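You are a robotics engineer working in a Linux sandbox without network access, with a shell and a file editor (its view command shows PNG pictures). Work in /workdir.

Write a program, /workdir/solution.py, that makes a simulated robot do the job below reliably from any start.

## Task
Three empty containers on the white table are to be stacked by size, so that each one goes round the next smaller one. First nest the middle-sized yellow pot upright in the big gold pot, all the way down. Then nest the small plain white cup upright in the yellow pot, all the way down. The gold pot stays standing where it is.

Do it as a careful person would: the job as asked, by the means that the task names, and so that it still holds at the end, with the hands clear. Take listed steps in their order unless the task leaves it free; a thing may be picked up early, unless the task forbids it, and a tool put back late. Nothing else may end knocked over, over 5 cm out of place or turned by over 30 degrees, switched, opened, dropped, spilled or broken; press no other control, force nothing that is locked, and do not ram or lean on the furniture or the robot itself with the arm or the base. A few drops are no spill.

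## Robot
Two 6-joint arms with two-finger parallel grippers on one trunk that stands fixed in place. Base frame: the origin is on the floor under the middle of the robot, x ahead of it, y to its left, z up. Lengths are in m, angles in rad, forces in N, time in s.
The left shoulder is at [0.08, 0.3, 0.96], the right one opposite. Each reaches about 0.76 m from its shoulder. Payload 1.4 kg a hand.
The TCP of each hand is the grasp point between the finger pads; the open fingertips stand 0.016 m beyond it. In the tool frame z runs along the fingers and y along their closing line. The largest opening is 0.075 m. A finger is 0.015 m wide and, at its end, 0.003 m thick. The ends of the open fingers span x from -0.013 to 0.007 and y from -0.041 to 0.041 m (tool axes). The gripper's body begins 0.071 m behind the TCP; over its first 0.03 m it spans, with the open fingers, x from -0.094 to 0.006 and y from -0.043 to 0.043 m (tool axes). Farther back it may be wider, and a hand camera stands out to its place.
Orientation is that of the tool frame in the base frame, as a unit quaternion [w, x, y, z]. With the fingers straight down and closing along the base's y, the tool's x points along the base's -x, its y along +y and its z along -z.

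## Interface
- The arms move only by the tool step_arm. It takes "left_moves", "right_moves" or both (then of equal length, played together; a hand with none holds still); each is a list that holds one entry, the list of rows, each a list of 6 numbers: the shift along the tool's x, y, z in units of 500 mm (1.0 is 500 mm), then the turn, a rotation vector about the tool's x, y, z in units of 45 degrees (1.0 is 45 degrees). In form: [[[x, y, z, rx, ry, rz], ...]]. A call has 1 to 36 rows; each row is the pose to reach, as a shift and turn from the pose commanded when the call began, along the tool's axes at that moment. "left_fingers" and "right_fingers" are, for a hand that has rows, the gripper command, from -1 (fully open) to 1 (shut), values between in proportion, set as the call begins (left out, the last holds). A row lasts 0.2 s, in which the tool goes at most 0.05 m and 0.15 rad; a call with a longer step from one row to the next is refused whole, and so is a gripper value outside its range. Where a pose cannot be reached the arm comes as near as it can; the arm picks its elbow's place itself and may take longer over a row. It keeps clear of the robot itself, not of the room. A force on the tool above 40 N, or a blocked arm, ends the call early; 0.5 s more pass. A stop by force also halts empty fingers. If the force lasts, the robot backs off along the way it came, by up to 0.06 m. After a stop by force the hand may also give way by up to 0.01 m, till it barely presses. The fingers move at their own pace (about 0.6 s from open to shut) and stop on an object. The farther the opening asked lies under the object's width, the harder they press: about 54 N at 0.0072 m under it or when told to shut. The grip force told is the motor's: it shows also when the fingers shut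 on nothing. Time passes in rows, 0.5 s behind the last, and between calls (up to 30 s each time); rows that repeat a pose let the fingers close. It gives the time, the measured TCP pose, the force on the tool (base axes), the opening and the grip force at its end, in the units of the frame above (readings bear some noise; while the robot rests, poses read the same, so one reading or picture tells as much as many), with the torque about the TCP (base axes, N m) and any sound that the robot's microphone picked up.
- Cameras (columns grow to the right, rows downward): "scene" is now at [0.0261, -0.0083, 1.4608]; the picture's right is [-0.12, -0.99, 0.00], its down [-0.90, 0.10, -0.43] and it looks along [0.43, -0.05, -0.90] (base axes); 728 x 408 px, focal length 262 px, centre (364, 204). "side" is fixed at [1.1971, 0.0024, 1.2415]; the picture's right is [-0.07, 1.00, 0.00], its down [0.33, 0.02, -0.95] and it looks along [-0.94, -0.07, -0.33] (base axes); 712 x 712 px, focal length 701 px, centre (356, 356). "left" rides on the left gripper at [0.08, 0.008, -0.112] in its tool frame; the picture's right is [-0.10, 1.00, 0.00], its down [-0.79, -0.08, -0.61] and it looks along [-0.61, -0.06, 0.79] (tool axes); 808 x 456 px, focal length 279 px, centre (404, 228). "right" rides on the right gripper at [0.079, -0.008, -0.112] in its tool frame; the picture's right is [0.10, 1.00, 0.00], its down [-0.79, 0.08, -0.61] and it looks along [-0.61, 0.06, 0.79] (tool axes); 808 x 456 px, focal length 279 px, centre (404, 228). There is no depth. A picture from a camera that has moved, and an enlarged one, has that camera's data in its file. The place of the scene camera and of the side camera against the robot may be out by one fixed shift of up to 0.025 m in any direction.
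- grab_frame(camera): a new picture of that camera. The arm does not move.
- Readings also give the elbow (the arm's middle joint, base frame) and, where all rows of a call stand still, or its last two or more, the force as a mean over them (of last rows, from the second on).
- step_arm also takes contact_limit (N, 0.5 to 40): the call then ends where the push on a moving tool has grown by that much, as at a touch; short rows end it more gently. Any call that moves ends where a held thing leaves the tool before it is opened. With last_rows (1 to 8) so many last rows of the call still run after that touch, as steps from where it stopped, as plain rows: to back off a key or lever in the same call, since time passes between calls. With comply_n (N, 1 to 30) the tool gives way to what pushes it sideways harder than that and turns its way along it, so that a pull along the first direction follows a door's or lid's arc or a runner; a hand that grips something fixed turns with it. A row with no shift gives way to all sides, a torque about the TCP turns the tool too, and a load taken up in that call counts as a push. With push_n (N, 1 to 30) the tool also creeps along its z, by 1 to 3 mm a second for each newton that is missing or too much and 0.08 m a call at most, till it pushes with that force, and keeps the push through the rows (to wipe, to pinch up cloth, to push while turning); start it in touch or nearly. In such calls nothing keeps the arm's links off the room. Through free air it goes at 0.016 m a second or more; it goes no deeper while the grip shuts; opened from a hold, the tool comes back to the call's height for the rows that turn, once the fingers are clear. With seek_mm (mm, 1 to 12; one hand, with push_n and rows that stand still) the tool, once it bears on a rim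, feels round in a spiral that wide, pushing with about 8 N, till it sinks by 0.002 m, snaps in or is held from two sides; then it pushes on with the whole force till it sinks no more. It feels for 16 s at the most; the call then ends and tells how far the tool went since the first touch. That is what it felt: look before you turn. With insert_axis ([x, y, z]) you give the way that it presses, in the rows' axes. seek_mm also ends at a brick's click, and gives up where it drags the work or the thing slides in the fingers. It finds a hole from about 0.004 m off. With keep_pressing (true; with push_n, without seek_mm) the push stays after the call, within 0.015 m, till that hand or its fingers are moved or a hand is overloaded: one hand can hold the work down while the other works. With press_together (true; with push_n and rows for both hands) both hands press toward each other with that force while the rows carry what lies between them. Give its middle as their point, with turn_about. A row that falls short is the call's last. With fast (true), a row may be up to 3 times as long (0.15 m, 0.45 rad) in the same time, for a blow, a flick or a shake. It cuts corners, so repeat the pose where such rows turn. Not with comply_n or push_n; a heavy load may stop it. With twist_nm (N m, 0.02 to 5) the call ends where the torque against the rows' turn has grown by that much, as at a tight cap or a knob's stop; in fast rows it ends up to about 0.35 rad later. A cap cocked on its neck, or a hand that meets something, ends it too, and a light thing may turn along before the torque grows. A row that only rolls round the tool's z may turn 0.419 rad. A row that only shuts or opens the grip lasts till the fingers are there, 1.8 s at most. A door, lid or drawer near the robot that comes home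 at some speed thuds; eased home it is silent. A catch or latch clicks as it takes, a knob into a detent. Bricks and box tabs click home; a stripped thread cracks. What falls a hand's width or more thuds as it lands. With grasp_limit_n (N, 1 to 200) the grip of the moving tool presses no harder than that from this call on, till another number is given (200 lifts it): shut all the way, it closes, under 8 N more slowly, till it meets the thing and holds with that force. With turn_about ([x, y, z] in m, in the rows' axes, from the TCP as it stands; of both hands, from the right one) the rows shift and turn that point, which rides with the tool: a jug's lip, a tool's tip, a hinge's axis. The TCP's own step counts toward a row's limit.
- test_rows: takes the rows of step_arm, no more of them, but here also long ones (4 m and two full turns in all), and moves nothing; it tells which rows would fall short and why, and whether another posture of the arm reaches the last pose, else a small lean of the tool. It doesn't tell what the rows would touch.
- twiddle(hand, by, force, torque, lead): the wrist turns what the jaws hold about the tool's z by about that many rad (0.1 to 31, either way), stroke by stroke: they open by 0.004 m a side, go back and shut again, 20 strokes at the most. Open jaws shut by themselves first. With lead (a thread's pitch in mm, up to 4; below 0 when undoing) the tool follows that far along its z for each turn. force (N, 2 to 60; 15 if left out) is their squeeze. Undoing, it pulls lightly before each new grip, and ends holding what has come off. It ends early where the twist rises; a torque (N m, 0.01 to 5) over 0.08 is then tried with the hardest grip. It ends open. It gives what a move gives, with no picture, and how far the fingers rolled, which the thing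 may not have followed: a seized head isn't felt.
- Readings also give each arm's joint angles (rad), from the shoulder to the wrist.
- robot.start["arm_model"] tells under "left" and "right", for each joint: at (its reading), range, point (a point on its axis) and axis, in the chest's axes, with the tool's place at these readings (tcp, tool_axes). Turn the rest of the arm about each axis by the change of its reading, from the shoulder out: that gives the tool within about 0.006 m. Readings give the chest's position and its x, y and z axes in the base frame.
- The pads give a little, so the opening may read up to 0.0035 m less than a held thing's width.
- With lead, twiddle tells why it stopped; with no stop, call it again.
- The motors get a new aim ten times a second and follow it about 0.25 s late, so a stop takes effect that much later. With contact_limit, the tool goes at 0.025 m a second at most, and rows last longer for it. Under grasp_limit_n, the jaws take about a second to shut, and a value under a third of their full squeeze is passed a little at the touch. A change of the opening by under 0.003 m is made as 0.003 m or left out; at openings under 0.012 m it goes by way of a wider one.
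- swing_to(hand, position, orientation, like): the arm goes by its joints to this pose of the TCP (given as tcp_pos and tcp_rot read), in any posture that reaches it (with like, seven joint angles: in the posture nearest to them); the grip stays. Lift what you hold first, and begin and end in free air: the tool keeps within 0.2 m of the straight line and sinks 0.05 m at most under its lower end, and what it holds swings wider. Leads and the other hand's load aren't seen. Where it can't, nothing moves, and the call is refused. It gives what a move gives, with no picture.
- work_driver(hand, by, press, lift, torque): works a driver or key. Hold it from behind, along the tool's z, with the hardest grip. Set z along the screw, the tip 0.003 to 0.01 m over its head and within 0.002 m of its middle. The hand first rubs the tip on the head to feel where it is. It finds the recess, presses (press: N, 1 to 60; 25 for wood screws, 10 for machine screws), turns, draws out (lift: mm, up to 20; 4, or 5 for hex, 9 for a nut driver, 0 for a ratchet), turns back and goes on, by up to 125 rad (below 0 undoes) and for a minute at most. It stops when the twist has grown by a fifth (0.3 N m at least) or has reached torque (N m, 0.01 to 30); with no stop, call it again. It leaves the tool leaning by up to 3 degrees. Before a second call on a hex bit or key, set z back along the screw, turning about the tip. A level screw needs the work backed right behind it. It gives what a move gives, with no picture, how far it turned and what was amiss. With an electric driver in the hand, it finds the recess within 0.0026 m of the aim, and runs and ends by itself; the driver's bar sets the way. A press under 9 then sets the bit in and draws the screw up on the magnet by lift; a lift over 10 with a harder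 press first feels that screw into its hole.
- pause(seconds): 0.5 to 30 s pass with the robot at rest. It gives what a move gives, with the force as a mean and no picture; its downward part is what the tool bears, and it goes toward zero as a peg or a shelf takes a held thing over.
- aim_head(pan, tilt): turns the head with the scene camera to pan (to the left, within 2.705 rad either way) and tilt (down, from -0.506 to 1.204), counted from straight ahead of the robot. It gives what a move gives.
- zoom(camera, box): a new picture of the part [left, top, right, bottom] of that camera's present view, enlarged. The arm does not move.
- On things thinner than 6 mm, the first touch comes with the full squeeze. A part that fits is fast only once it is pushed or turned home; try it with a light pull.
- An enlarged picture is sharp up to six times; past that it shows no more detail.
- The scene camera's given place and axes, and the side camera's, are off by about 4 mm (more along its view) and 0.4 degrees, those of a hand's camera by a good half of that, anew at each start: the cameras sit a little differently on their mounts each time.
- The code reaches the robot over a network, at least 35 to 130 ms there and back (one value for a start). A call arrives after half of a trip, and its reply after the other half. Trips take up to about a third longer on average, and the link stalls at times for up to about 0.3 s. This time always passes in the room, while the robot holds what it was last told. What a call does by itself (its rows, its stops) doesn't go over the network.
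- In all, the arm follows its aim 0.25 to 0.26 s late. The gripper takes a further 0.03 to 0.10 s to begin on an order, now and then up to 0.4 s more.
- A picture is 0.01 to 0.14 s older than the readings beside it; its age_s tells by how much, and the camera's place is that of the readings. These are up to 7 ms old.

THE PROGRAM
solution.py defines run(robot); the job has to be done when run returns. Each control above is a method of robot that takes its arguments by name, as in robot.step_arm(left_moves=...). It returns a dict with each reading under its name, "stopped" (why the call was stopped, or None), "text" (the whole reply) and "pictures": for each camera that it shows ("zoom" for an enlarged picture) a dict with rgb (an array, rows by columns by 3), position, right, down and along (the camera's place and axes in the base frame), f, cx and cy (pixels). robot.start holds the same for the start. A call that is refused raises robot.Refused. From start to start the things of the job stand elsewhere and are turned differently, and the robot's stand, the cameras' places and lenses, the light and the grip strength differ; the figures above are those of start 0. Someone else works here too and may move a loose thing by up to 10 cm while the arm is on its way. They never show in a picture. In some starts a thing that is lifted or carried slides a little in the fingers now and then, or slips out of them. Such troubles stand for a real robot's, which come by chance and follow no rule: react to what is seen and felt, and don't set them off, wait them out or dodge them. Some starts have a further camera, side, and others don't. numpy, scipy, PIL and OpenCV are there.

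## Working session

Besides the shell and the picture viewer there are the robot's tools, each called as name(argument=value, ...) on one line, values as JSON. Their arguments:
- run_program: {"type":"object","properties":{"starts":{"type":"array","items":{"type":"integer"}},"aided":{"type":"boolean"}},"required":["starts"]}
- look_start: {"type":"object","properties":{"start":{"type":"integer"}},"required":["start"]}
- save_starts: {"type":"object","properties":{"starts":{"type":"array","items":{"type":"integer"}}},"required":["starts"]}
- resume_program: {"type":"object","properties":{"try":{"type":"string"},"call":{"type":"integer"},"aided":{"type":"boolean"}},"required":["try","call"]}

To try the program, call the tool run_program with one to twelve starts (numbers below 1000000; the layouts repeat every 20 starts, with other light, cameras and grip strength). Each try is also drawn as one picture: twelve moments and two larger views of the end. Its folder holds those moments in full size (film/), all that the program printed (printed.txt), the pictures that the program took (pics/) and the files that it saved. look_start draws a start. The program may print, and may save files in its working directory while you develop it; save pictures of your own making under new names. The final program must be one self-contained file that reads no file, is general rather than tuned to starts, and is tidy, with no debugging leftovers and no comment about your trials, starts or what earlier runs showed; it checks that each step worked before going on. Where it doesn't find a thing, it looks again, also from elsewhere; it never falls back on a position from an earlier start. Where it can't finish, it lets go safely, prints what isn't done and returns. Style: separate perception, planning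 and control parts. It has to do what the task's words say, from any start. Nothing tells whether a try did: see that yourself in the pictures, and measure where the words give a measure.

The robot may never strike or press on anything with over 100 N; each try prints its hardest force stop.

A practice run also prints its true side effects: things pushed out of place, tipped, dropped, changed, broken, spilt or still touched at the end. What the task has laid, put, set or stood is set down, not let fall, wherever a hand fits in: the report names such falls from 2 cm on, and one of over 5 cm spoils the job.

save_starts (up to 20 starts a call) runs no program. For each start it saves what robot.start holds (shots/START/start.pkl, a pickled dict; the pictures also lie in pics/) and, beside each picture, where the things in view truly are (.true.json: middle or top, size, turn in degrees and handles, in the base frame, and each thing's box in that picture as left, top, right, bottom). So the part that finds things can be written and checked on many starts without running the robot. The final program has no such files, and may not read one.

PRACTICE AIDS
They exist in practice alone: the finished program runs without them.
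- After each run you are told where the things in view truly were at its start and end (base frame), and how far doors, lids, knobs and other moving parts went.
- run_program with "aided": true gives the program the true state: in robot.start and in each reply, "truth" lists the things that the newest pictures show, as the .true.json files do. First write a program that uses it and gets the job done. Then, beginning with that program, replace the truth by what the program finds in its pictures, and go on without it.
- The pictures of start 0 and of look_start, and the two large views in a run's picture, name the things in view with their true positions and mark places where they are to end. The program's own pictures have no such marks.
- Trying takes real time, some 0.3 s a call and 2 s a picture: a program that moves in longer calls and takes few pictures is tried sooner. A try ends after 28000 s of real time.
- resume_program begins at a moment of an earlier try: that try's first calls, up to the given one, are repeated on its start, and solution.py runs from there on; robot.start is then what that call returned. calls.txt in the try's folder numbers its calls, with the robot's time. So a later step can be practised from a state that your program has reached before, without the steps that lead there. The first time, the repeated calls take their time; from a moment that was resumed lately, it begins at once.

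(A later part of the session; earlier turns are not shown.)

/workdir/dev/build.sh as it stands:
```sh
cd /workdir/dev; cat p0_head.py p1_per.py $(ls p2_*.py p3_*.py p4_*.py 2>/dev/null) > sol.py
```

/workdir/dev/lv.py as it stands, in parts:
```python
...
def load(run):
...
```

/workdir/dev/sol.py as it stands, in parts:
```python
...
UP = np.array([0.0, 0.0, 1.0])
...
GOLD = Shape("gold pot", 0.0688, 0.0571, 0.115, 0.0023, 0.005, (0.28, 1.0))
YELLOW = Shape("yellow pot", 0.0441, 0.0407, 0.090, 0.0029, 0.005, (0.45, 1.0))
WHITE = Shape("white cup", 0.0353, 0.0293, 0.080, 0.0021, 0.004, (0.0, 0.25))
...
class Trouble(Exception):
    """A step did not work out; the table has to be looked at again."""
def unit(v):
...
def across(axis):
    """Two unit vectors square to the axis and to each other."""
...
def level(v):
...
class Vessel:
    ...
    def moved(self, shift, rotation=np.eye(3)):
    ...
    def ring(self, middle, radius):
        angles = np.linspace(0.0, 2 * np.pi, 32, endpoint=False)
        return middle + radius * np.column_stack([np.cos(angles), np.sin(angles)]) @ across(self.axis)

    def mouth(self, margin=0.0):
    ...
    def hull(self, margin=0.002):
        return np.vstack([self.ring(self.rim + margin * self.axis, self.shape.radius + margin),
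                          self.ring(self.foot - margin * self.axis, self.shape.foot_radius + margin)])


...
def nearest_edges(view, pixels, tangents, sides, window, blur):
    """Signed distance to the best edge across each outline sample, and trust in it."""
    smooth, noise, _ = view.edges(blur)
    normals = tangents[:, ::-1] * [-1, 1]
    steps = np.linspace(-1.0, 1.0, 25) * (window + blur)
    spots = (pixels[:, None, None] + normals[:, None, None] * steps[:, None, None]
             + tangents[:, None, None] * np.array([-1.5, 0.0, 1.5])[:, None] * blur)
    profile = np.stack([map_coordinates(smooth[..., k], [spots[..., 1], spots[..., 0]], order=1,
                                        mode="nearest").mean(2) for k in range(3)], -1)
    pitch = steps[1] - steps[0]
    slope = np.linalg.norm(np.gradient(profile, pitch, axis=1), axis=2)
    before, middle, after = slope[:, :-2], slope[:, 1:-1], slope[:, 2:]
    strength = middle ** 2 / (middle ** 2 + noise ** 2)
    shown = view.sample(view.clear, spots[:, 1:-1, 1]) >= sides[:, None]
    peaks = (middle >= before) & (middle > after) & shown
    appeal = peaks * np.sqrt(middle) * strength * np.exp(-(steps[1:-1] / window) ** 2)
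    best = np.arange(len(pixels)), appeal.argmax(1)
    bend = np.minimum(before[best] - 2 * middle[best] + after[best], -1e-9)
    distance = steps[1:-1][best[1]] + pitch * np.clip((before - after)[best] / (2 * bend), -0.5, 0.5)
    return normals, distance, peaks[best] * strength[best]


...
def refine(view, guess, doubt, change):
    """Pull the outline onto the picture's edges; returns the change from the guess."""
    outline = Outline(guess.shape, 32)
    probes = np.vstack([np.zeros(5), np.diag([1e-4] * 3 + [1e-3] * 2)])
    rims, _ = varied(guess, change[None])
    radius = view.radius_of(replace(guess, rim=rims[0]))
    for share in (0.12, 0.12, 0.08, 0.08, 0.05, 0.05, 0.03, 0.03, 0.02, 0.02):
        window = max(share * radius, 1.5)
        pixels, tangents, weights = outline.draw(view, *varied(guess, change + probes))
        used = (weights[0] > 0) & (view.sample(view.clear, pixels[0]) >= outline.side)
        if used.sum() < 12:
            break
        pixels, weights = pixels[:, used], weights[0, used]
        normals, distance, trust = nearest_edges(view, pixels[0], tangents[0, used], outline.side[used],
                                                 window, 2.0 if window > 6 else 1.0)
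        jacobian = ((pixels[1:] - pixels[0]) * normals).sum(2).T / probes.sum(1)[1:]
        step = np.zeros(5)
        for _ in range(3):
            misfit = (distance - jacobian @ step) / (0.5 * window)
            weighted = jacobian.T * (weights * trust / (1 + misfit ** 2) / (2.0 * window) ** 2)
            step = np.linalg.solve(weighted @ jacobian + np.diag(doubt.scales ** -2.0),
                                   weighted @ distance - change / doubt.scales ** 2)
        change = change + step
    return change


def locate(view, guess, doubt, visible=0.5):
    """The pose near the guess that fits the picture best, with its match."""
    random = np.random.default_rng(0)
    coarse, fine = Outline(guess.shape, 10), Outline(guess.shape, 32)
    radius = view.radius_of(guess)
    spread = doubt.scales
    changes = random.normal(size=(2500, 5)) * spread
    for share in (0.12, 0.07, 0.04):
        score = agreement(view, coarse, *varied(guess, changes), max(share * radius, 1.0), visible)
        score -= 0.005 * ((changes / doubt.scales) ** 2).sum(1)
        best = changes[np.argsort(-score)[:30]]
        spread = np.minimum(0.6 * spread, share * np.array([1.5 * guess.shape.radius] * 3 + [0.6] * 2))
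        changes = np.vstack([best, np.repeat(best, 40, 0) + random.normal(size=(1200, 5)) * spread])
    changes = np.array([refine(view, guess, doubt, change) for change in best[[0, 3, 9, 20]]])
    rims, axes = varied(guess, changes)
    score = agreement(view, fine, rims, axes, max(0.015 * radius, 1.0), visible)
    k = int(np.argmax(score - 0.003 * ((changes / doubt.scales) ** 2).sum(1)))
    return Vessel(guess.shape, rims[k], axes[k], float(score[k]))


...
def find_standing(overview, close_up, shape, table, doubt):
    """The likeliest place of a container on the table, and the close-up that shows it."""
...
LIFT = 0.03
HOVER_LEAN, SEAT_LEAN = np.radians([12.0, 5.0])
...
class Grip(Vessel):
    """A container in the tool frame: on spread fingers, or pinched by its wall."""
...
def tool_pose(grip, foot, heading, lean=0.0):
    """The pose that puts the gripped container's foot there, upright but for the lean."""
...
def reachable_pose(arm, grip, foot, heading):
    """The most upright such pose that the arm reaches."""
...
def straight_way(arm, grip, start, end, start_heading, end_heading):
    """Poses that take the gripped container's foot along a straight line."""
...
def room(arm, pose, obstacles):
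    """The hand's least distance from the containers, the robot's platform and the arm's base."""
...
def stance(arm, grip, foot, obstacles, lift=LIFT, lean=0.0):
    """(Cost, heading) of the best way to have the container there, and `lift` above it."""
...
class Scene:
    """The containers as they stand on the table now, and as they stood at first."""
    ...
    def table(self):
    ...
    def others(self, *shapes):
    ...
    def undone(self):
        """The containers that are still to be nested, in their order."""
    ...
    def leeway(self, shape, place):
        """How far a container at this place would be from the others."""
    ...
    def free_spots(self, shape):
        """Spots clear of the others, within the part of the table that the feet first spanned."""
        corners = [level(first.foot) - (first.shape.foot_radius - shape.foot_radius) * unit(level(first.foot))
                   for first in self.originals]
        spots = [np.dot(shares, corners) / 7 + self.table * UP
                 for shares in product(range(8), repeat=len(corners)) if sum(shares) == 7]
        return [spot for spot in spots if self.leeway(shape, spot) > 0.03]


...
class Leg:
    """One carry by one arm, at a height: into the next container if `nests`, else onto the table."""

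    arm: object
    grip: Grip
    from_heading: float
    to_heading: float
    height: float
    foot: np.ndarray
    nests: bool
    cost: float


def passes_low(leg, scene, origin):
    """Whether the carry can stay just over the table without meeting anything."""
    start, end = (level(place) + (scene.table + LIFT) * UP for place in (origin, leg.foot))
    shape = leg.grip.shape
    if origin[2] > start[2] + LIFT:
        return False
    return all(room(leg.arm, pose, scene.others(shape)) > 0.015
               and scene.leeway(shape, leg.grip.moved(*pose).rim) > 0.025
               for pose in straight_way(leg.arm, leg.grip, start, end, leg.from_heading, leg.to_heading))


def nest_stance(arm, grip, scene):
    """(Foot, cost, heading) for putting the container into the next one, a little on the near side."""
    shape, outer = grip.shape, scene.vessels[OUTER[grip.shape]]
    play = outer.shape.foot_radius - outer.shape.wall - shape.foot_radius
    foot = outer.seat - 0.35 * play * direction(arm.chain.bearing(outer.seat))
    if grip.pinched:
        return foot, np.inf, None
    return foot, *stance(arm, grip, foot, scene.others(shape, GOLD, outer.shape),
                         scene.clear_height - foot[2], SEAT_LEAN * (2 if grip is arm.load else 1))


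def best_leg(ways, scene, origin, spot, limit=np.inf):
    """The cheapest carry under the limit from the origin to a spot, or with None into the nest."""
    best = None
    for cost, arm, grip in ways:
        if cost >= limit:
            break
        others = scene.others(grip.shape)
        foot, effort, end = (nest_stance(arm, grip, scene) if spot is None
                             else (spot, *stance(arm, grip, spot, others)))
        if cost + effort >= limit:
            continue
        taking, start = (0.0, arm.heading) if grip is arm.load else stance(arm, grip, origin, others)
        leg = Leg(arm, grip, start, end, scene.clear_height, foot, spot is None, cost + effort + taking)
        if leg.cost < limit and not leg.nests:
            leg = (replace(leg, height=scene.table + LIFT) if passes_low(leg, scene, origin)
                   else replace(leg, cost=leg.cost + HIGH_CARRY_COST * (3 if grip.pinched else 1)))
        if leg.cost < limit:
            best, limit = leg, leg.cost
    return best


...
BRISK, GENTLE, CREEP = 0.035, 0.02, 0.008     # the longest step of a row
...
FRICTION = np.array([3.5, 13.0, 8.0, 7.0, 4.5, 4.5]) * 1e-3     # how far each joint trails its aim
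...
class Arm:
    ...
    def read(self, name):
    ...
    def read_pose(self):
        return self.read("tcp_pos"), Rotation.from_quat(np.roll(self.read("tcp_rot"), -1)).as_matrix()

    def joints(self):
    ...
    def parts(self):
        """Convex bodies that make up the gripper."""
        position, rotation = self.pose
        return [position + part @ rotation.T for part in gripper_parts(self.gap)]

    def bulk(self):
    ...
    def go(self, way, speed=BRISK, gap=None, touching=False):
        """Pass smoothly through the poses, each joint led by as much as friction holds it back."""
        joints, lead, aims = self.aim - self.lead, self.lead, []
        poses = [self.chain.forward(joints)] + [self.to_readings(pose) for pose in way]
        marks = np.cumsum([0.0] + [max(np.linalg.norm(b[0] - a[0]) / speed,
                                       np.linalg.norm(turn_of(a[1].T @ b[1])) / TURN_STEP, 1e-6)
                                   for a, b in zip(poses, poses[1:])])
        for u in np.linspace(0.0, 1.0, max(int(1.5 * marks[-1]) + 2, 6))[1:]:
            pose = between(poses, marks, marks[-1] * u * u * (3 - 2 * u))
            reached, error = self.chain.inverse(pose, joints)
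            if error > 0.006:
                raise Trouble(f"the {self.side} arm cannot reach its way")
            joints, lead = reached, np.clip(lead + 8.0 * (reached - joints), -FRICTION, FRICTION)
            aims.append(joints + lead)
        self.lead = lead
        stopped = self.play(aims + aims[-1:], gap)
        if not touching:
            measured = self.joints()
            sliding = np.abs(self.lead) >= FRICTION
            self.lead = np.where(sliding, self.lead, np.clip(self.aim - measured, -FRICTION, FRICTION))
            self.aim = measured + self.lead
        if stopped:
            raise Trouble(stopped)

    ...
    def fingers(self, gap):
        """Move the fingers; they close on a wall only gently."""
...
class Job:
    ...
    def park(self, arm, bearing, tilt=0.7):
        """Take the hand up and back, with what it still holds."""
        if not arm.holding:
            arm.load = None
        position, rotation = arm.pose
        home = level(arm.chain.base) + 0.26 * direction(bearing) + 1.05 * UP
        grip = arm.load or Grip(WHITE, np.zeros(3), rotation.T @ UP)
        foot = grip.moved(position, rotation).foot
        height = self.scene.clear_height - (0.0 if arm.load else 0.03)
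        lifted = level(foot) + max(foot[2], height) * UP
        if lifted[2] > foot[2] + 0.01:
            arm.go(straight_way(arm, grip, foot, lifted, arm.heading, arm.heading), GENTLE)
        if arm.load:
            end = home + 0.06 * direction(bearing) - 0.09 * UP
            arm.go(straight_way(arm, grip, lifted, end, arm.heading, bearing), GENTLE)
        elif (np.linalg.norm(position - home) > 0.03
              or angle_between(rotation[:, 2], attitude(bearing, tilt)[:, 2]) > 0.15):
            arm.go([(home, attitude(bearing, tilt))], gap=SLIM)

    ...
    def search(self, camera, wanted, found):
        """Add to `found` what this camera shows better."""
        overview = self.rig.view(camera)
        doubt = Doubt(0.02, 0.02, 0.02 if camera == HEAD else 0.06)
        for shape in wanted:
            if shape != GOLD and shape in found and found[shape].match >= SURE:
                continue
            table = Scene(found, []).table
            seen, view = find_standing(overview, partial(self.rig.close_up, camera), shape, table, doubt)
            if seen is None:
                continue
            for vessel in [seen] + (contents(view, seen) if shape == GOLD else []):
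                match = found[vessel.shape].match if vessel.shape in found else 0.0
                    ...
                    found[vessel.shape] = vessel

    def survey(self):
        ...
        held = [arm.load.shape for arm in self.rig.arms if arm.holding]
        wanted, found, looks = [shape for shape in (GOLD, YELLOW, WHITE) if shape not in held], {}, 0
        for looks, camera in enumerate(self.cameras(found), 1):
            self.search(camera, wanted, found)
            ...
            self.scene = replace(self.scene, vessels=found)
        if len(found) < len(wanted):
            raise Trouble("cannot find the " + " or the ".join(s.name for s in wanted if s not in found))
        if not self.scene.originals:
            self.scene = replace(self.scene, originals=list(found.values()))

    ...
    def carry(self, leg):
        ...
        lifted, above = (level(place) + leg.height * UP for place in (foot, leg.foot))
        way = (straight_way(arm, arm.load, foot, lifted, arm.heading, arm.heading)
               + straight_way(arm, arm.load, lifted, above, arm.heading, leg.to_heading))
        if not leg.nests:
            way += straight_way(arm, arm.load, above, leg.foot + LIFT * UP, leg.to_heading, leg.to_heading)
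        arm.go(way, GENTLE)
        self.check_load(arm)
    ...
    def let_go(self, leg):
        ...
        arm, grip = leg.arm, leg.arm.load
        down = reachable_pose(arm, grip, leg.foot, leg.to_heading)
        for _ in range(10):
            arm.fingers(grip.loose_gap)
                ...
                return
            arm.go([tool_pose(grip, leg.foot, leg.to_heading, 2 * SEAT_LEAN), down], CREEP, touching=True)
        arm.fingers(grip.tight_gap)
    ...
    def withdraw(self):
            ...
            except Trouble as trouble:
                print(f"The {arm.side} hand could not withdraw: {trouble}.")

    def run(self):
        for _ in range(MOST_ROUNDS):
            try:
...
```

```bash
cd /workdir/dev; cp sol.py /workdir/tmp/before_tidy.py; python - <<'E'
def sub(f,pairs):
    p=open(f).read()
    for a,b in pairs:
        assert p.count(a)==1,(f,a,p.count(a));p=p.replace(a,b)
    open(f,'w').write(p)
sub('p0_head.py',[
('''        return middle + radius * np.column_stack([np.cos(angles), np.sin(angles)]) @ across(self.axis)
''','''        circle = np.column_stack([np.cos(angles), np.sin(angles)])
        return middle + radius * circle @ across(self.axis)
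'''),
('''        return np.vstack([self.ring(self.rim + margin * self.axis, self.shape.radius + margin),
                          self.ring(self.foot - margin * self.axis, self.shape.foot_radius + margin)])
''','''        top = self.ring(self.rim + margin * self.axis, self.shape.radius + margin)
        bottom = self.ring(self.foot - margin * self.axis, self.shape.foot_radius + margin)
        return np.vstack([top, bottom])
''')])
sub('p1_per.py',[
('''    distance = steps[1:-1][best[1]] + pitch * np.clip((before - after)[best] / (2 * bend), -0.5, 0.5)
    return normals, distance, peaks[best] * strength[best]
''','''    fraction = np.clip((before - after)[best] / (2 * bend), -0.5, 0.5)
    return normals, steps[1:-1][best[1]] + pitch * fraction, peaks[best] * strength[best]
'''),
('''        normals, distance, trust = nearest_edges(view, pixels[0], tangents[0, used], outline.side[used],
                                                 window, 2.0 if window > 6 else 1.0)
''','''        normals, distance, trust = nearest_edges(
            view, pixels[0], tangents[0, used], outline.side[used], window, 2.0 if window > 6 else 1.0)
'''.replace("view, pixels[0], tangents[0, used], outline.side[used], window, 2.0 if window > 6 else 1.0)","view, pixels[0], tangents[0, used], outline.side[used], window, blur)")),
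('''        window = max(share * radius, 1.5)
''','''        window = max(share * radius, 1.5)
        blur = 2.0 if window > 6 else 1.0
'''),
('''    spread = doubt.scales
''','''    spread, extent = doubt.scales, np.array([1.5 * guess.shape.radius] * 3 + [0.6] * 2)
'''),
("share * np.array([1.5 * guess.shape.radius] * 3 + [0.6] * 2))","share * extent)")])
sub('p2_plan.py',[
('''        corners = [level(first.foot) - (first.shape.foot_radius - shape.foot_radius) * unit(level(first.foot))
                   for first in self.originals]
''','''        feet = np.array([level(first.foot) for first in self.originals])
        spare = np.array([[first.shape.foot_radius - shape.foot_radius] for first in self.originals])
        corners = feet - spare * unit(feet)
'''.replace("        spare = np.array([[first.shape.foot_radius - shape.foot_radius] for first in self.originals])\n        corners = feet - spare * unit(feet)\n","        radii = np.array([[first.shape.foot_radius] for first in self.originals])\n        corners = feet - (radii - shape.foot_radius) * unit(feet)\n")),
('"""One carry by one arm, at a height: into the next container if `nests`, else onto the table."""','"""One carry by one arm at a height: into the next container if `nests`, else to the table."""'),
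('''    return all(room(leg.arm, pose, scene.others(shape)) > 0.015
               and scene.leeway(shape, leg.grip.moved(*pose).rim) > 0.025
               for pose in straight_way(leg.arm, leg.grip, start, end, leg.from_heading, leg.to_heading))
''','''    way = straight_way(leg.arm, leg.grip, start, end, leg.from_heading, leg.to_heading)
    return all(room(leg.arm, pose, scene.others(shape)) > 0.015
               and scene.leeway(shape, leg.grip.moved(*pose).rim) > 0.025 for pose in way)
'''),
('"""(Foot, cost, heading) for putting the container into the next one, a little on the near side."""','"""(Foot, cost, heading) for nesting the container, a little on the near side."""'),
('''        taking, start = (0.0, arm.heading) if grip is arm.load else stance(arm, grip, origin, others)
        leg = Leg(arm, grip, start, end, scene.clear_height, foot, spot is None, cost + effort + taking)
''','''        taking, start = ((0.0, arm.heading) if grip is arm.load
                         else stance(arm, grip, origin, others))
        total = cost + effort + taking
        leg = Leg(arm, grip, start, end, scene.clear_height, foot, spot is None, total)
''')])
sub('p3_ctl.py',[
('''        return self.read("tcp_pos"), Rotation.from_quat(np.roll(self.read("tcp_rot"), -1)).as_matrix()
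''','''        rotation = Rotation.from_quat(np.roll(self.read("tcp_rot"), -1))
        return self.read("tcp_pos"), rotation.as_matrix()
'''),
('''        position, rotation = self.pose
        self.load = replace(self.load, rim=rotation.T @ (seen.rim - position), axis=rotation.T @ seen.axis)
''','''        """Take note of how the held container is seen to sit on the fingers."""
        position, rotation = self.pose
        local = seen.moved(-rotation.T @ position, rotation.T)
        self.load = replace(self.load, rim=local.rim, axis=local.axis)
'''),
('''            sliding = np.abs(self.lead) >= FRICTION
            self.lead = np.where(sliding, self.lead, np.clip(self.aim - measured, -FRICTION, FRICTION))
''','''            lag = np.clip(self.aim - measured, -FRICTION, FRICTION)
            self.lead = np.where(np.abs(self.lead) >= FRICTION, self.lead, lag)
''')])
sub('p4_job.py',[
('''        overview = self.rig.view(camera)
''','''        overview, close_up = self.rig.view(camera), partial(self.rig.close_up, camera)
'''),
('''            table = Scene(found, []).table
            seen, view = find_standing(overview, partial(self.rig.close_up, camera), shape, table, doubt)
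''','''            seen, view = find_standing(overview, close_up, shape, Scene(found, []).table, doubt)
'''),
('''        wanted, found, looks = [shape for shape in (GOLD, YELLOW, WHITE) if shape not in held], {}, 0
''','''        wanted = [shape for shape in (GOLD, YELLOW, WHITE) if shape not in held]
        found, looks = {}, 0
'''),
('''        if len(found) < len(wanted):
            raise Trouble("cannot find the " + " or the ".join(s.name for s in wanted if s not in found))
''','''        missing = [shape.name for shape in wanted if shape not in found]
        if missing:
            raise Trouble("cannot find the " + " or the ".join(missing))
'''),
('''        way = (straight_way(arm, arm.load, foot, lifted, arm.heading, arm.heading)
               + straight_way(arm, arm.load, lifted, above, arm.heading, leg.to_heading))
        if not leg.nests:
            way += straight_way(arm, arm.load, above, leg.foot + LIFT * UP, leg.to_heading, leg.to_heading)
''','''        line = partial(straight_way, arm, arm.load)
        way = (line(foot, lifted, arm.heading, arm.heading)
               + line(lifted, above, arm.heading, leg.to_heading))
        if not leg.nests:
            way += line(above, leg.foot + LIFT * UP, leg.to_heading, leg.to_heading)
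'''),
('''        down = reachable_pose(arm, grip, leg.foot, leg.to_heading)
''','''        rocking = [tool_pose(grip, leg.foot, leg.to_heading, 2 * SEAT_LEAN),
                   reachable_pose(arm, grip, leg.foot, leg.to_heading)]
'''),
("arm.go([tool_pose(grip, leg.foot, leg.to_heading, 2 * SEAT_LEAN), down], CREEP, touching=True)","arm.go(rocking, CREEP, touching=True)"),
('''        grip = arm.load or Grip(''','''        # An empty hand rises as if it held the cup, which clears the fingers of every rim.
        grip = arm.load or Grip('''),
('''                print(f"The {arm.side} hand could not withdraw: {trouble}.")
''','''                print(f"The {arm.side} hand could not withdraw: {trouble}.")
            if arm.holding:
                print(f"The {arm.side} hand could not set the {arm.load.shape.name} down.")
''')])
E
bash build.sh; awk 'length>100{print FILENAME": "FNR}' sol.py; python t6.py | head -8; python t24.py 017; python - <<'E'
from t6 import *
sc=Scene({},[]);print(sc.free_spots(WHITE),sc.undone())
E
sed -n '/^class Job/,$p' sol.py | sed -n '8,30p'
```

```text
0 0.4s y:R42 h0.0,0.0 c0.8 N | w:L28 h0.0,0.0 c0.0 [45. 12.]low | w:R28 h0.0,0.0 c0.0 N
1 2.6s y:R42 h0.0,0.0 c0.5 N | w:L33 h0.0,0.0 c0.6 [58.  0.]low | w:R35 h0.0,0.0 c1.7 N
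2 0.1s y:L35 h0.0,0.0 c0.2 N | w:L33 h0.0,0.0 c0.6 N
3 1.9s y:R42 h0.0,0.0 c0.7 N | w:L28 h0.0,0.0 c0.0 [53.  5.]low | w:R33 h0.0,0.0 c0.3 N
4 0.1s y:L28 h0.0,0.0 c0.0 N | w:L28 h0.6,0.0 c0.7 N
5 0.6s y:R38 h0.0,0.0 c0.3 N | w:L28 h0.0,0.0 c0.0 [47.  6.]low | w:R28 h0.0,0.0 c0.0 N
6 4.2s y:RP60 h-0.2,0.0 c1.4 [52.  3.]low | y:R28 h0.0,0.0 c0.0 N | w:L28 h0.0,0.0 c0.0 [51.  3.]low | w:R28 h0.0,0.0 c0.0 N
7 0.1s y:L33 h0.0,0.0 c0.1 N | w:L31 h0.0,0.0 c0.0 N
yellow pot inside 36 [(0.79, '017_start55', 44, 0.2, np.float64(4.7)), (0.9, '017_start46', 46, 0.6, np.float64(5.9)), (0.92, '017_start55', 35, 0.4, np.float64(5.1)), (0.93, '017_start46', 33, 0.5, np.float64(5.8))] maxerr 2.0 dz 4.5 6.9
   absent 15 [(0.17, '017_start61', 0, 0, np.float64(5.5)), (0.15, '017_start54', 0, 0, np.float64(5.9)), (0.15, '017_start52', 0, 0, np.float64(4.4))]
white cup inside 11 [(0.81, '017_start55', 44, 0.5, np.float64(9.2)), (0.82, '017_start66', 77, 0.6, np.float64(9.3)), (0.84, '017_start40', 53, 0.3, np.float64(9.6)), (0.85, '017_start61', 53, 0.2, np.float64(9.9))] maxerr 1.5 dz 8.9 11.4
   absent 40 [(0.12, '017_start48', 30, 0, np.float64(9.4)), (0.12, '017_start48', 18, 0, np.float64(9.7)), (0.12, '017_start23', 30, 0, np.float64(9.5))]
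[] [Shape(name='yellow pot', radius=0.0441, foot_radius=0.0407, height=0.09, wall=0.0029, floor=0.005, saturation=(0.45, 1.0)), Shape(name='white cup', radius=0.0353, foot_radius=0.0293, height=0.08, wall=0.0021, floor=0.004, saturation=(0.0, 0.25))]

    # -- Looking

    def park(self, arm, bearing, tilt=0.7):
        """Take the hand up and back, with what it still holds."""
        if not arm.holding:
            arm.load = None
        position, rotation = arm.pose
        home = level(arm.chain.base) + 0.26 * direction(bearing) + 1.05 * UP
        # An empty hand rises as if it held the cup, which clears the fingers of every rim.
        grip = arm.load or Grip(WHITE, np.zeros(3), rotation.T @ UP)
        foot = grip.moved(position, rotation).foot
        height = self.scene.clear_height - (0.0 if arm.load else 0.03)
        lifted = level(foot) + max(foot[2], height) * UP
        if lifted[2] > foot[2] + 0.01:
            arm.go(straight_way(arm, grip, foot, lifted, arm.heading, arm.heading), GENTLE)
        if arm.load:
            end = home + 0.06 * direction(bearing) - 0.09 * UP
            arm.go(straight_way(arm, grip, lifted, end, arm.heading, bearing), GENTLE)
        elif (np.linalg.norm(position - home) > 0.03
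              or angle_between(rotation[:, 2], attitude(bearing, tilt)[:, 2]) > 0.15):
            arm.go([(home, attitude(bearing, tilt))], gap=SLIM)
```

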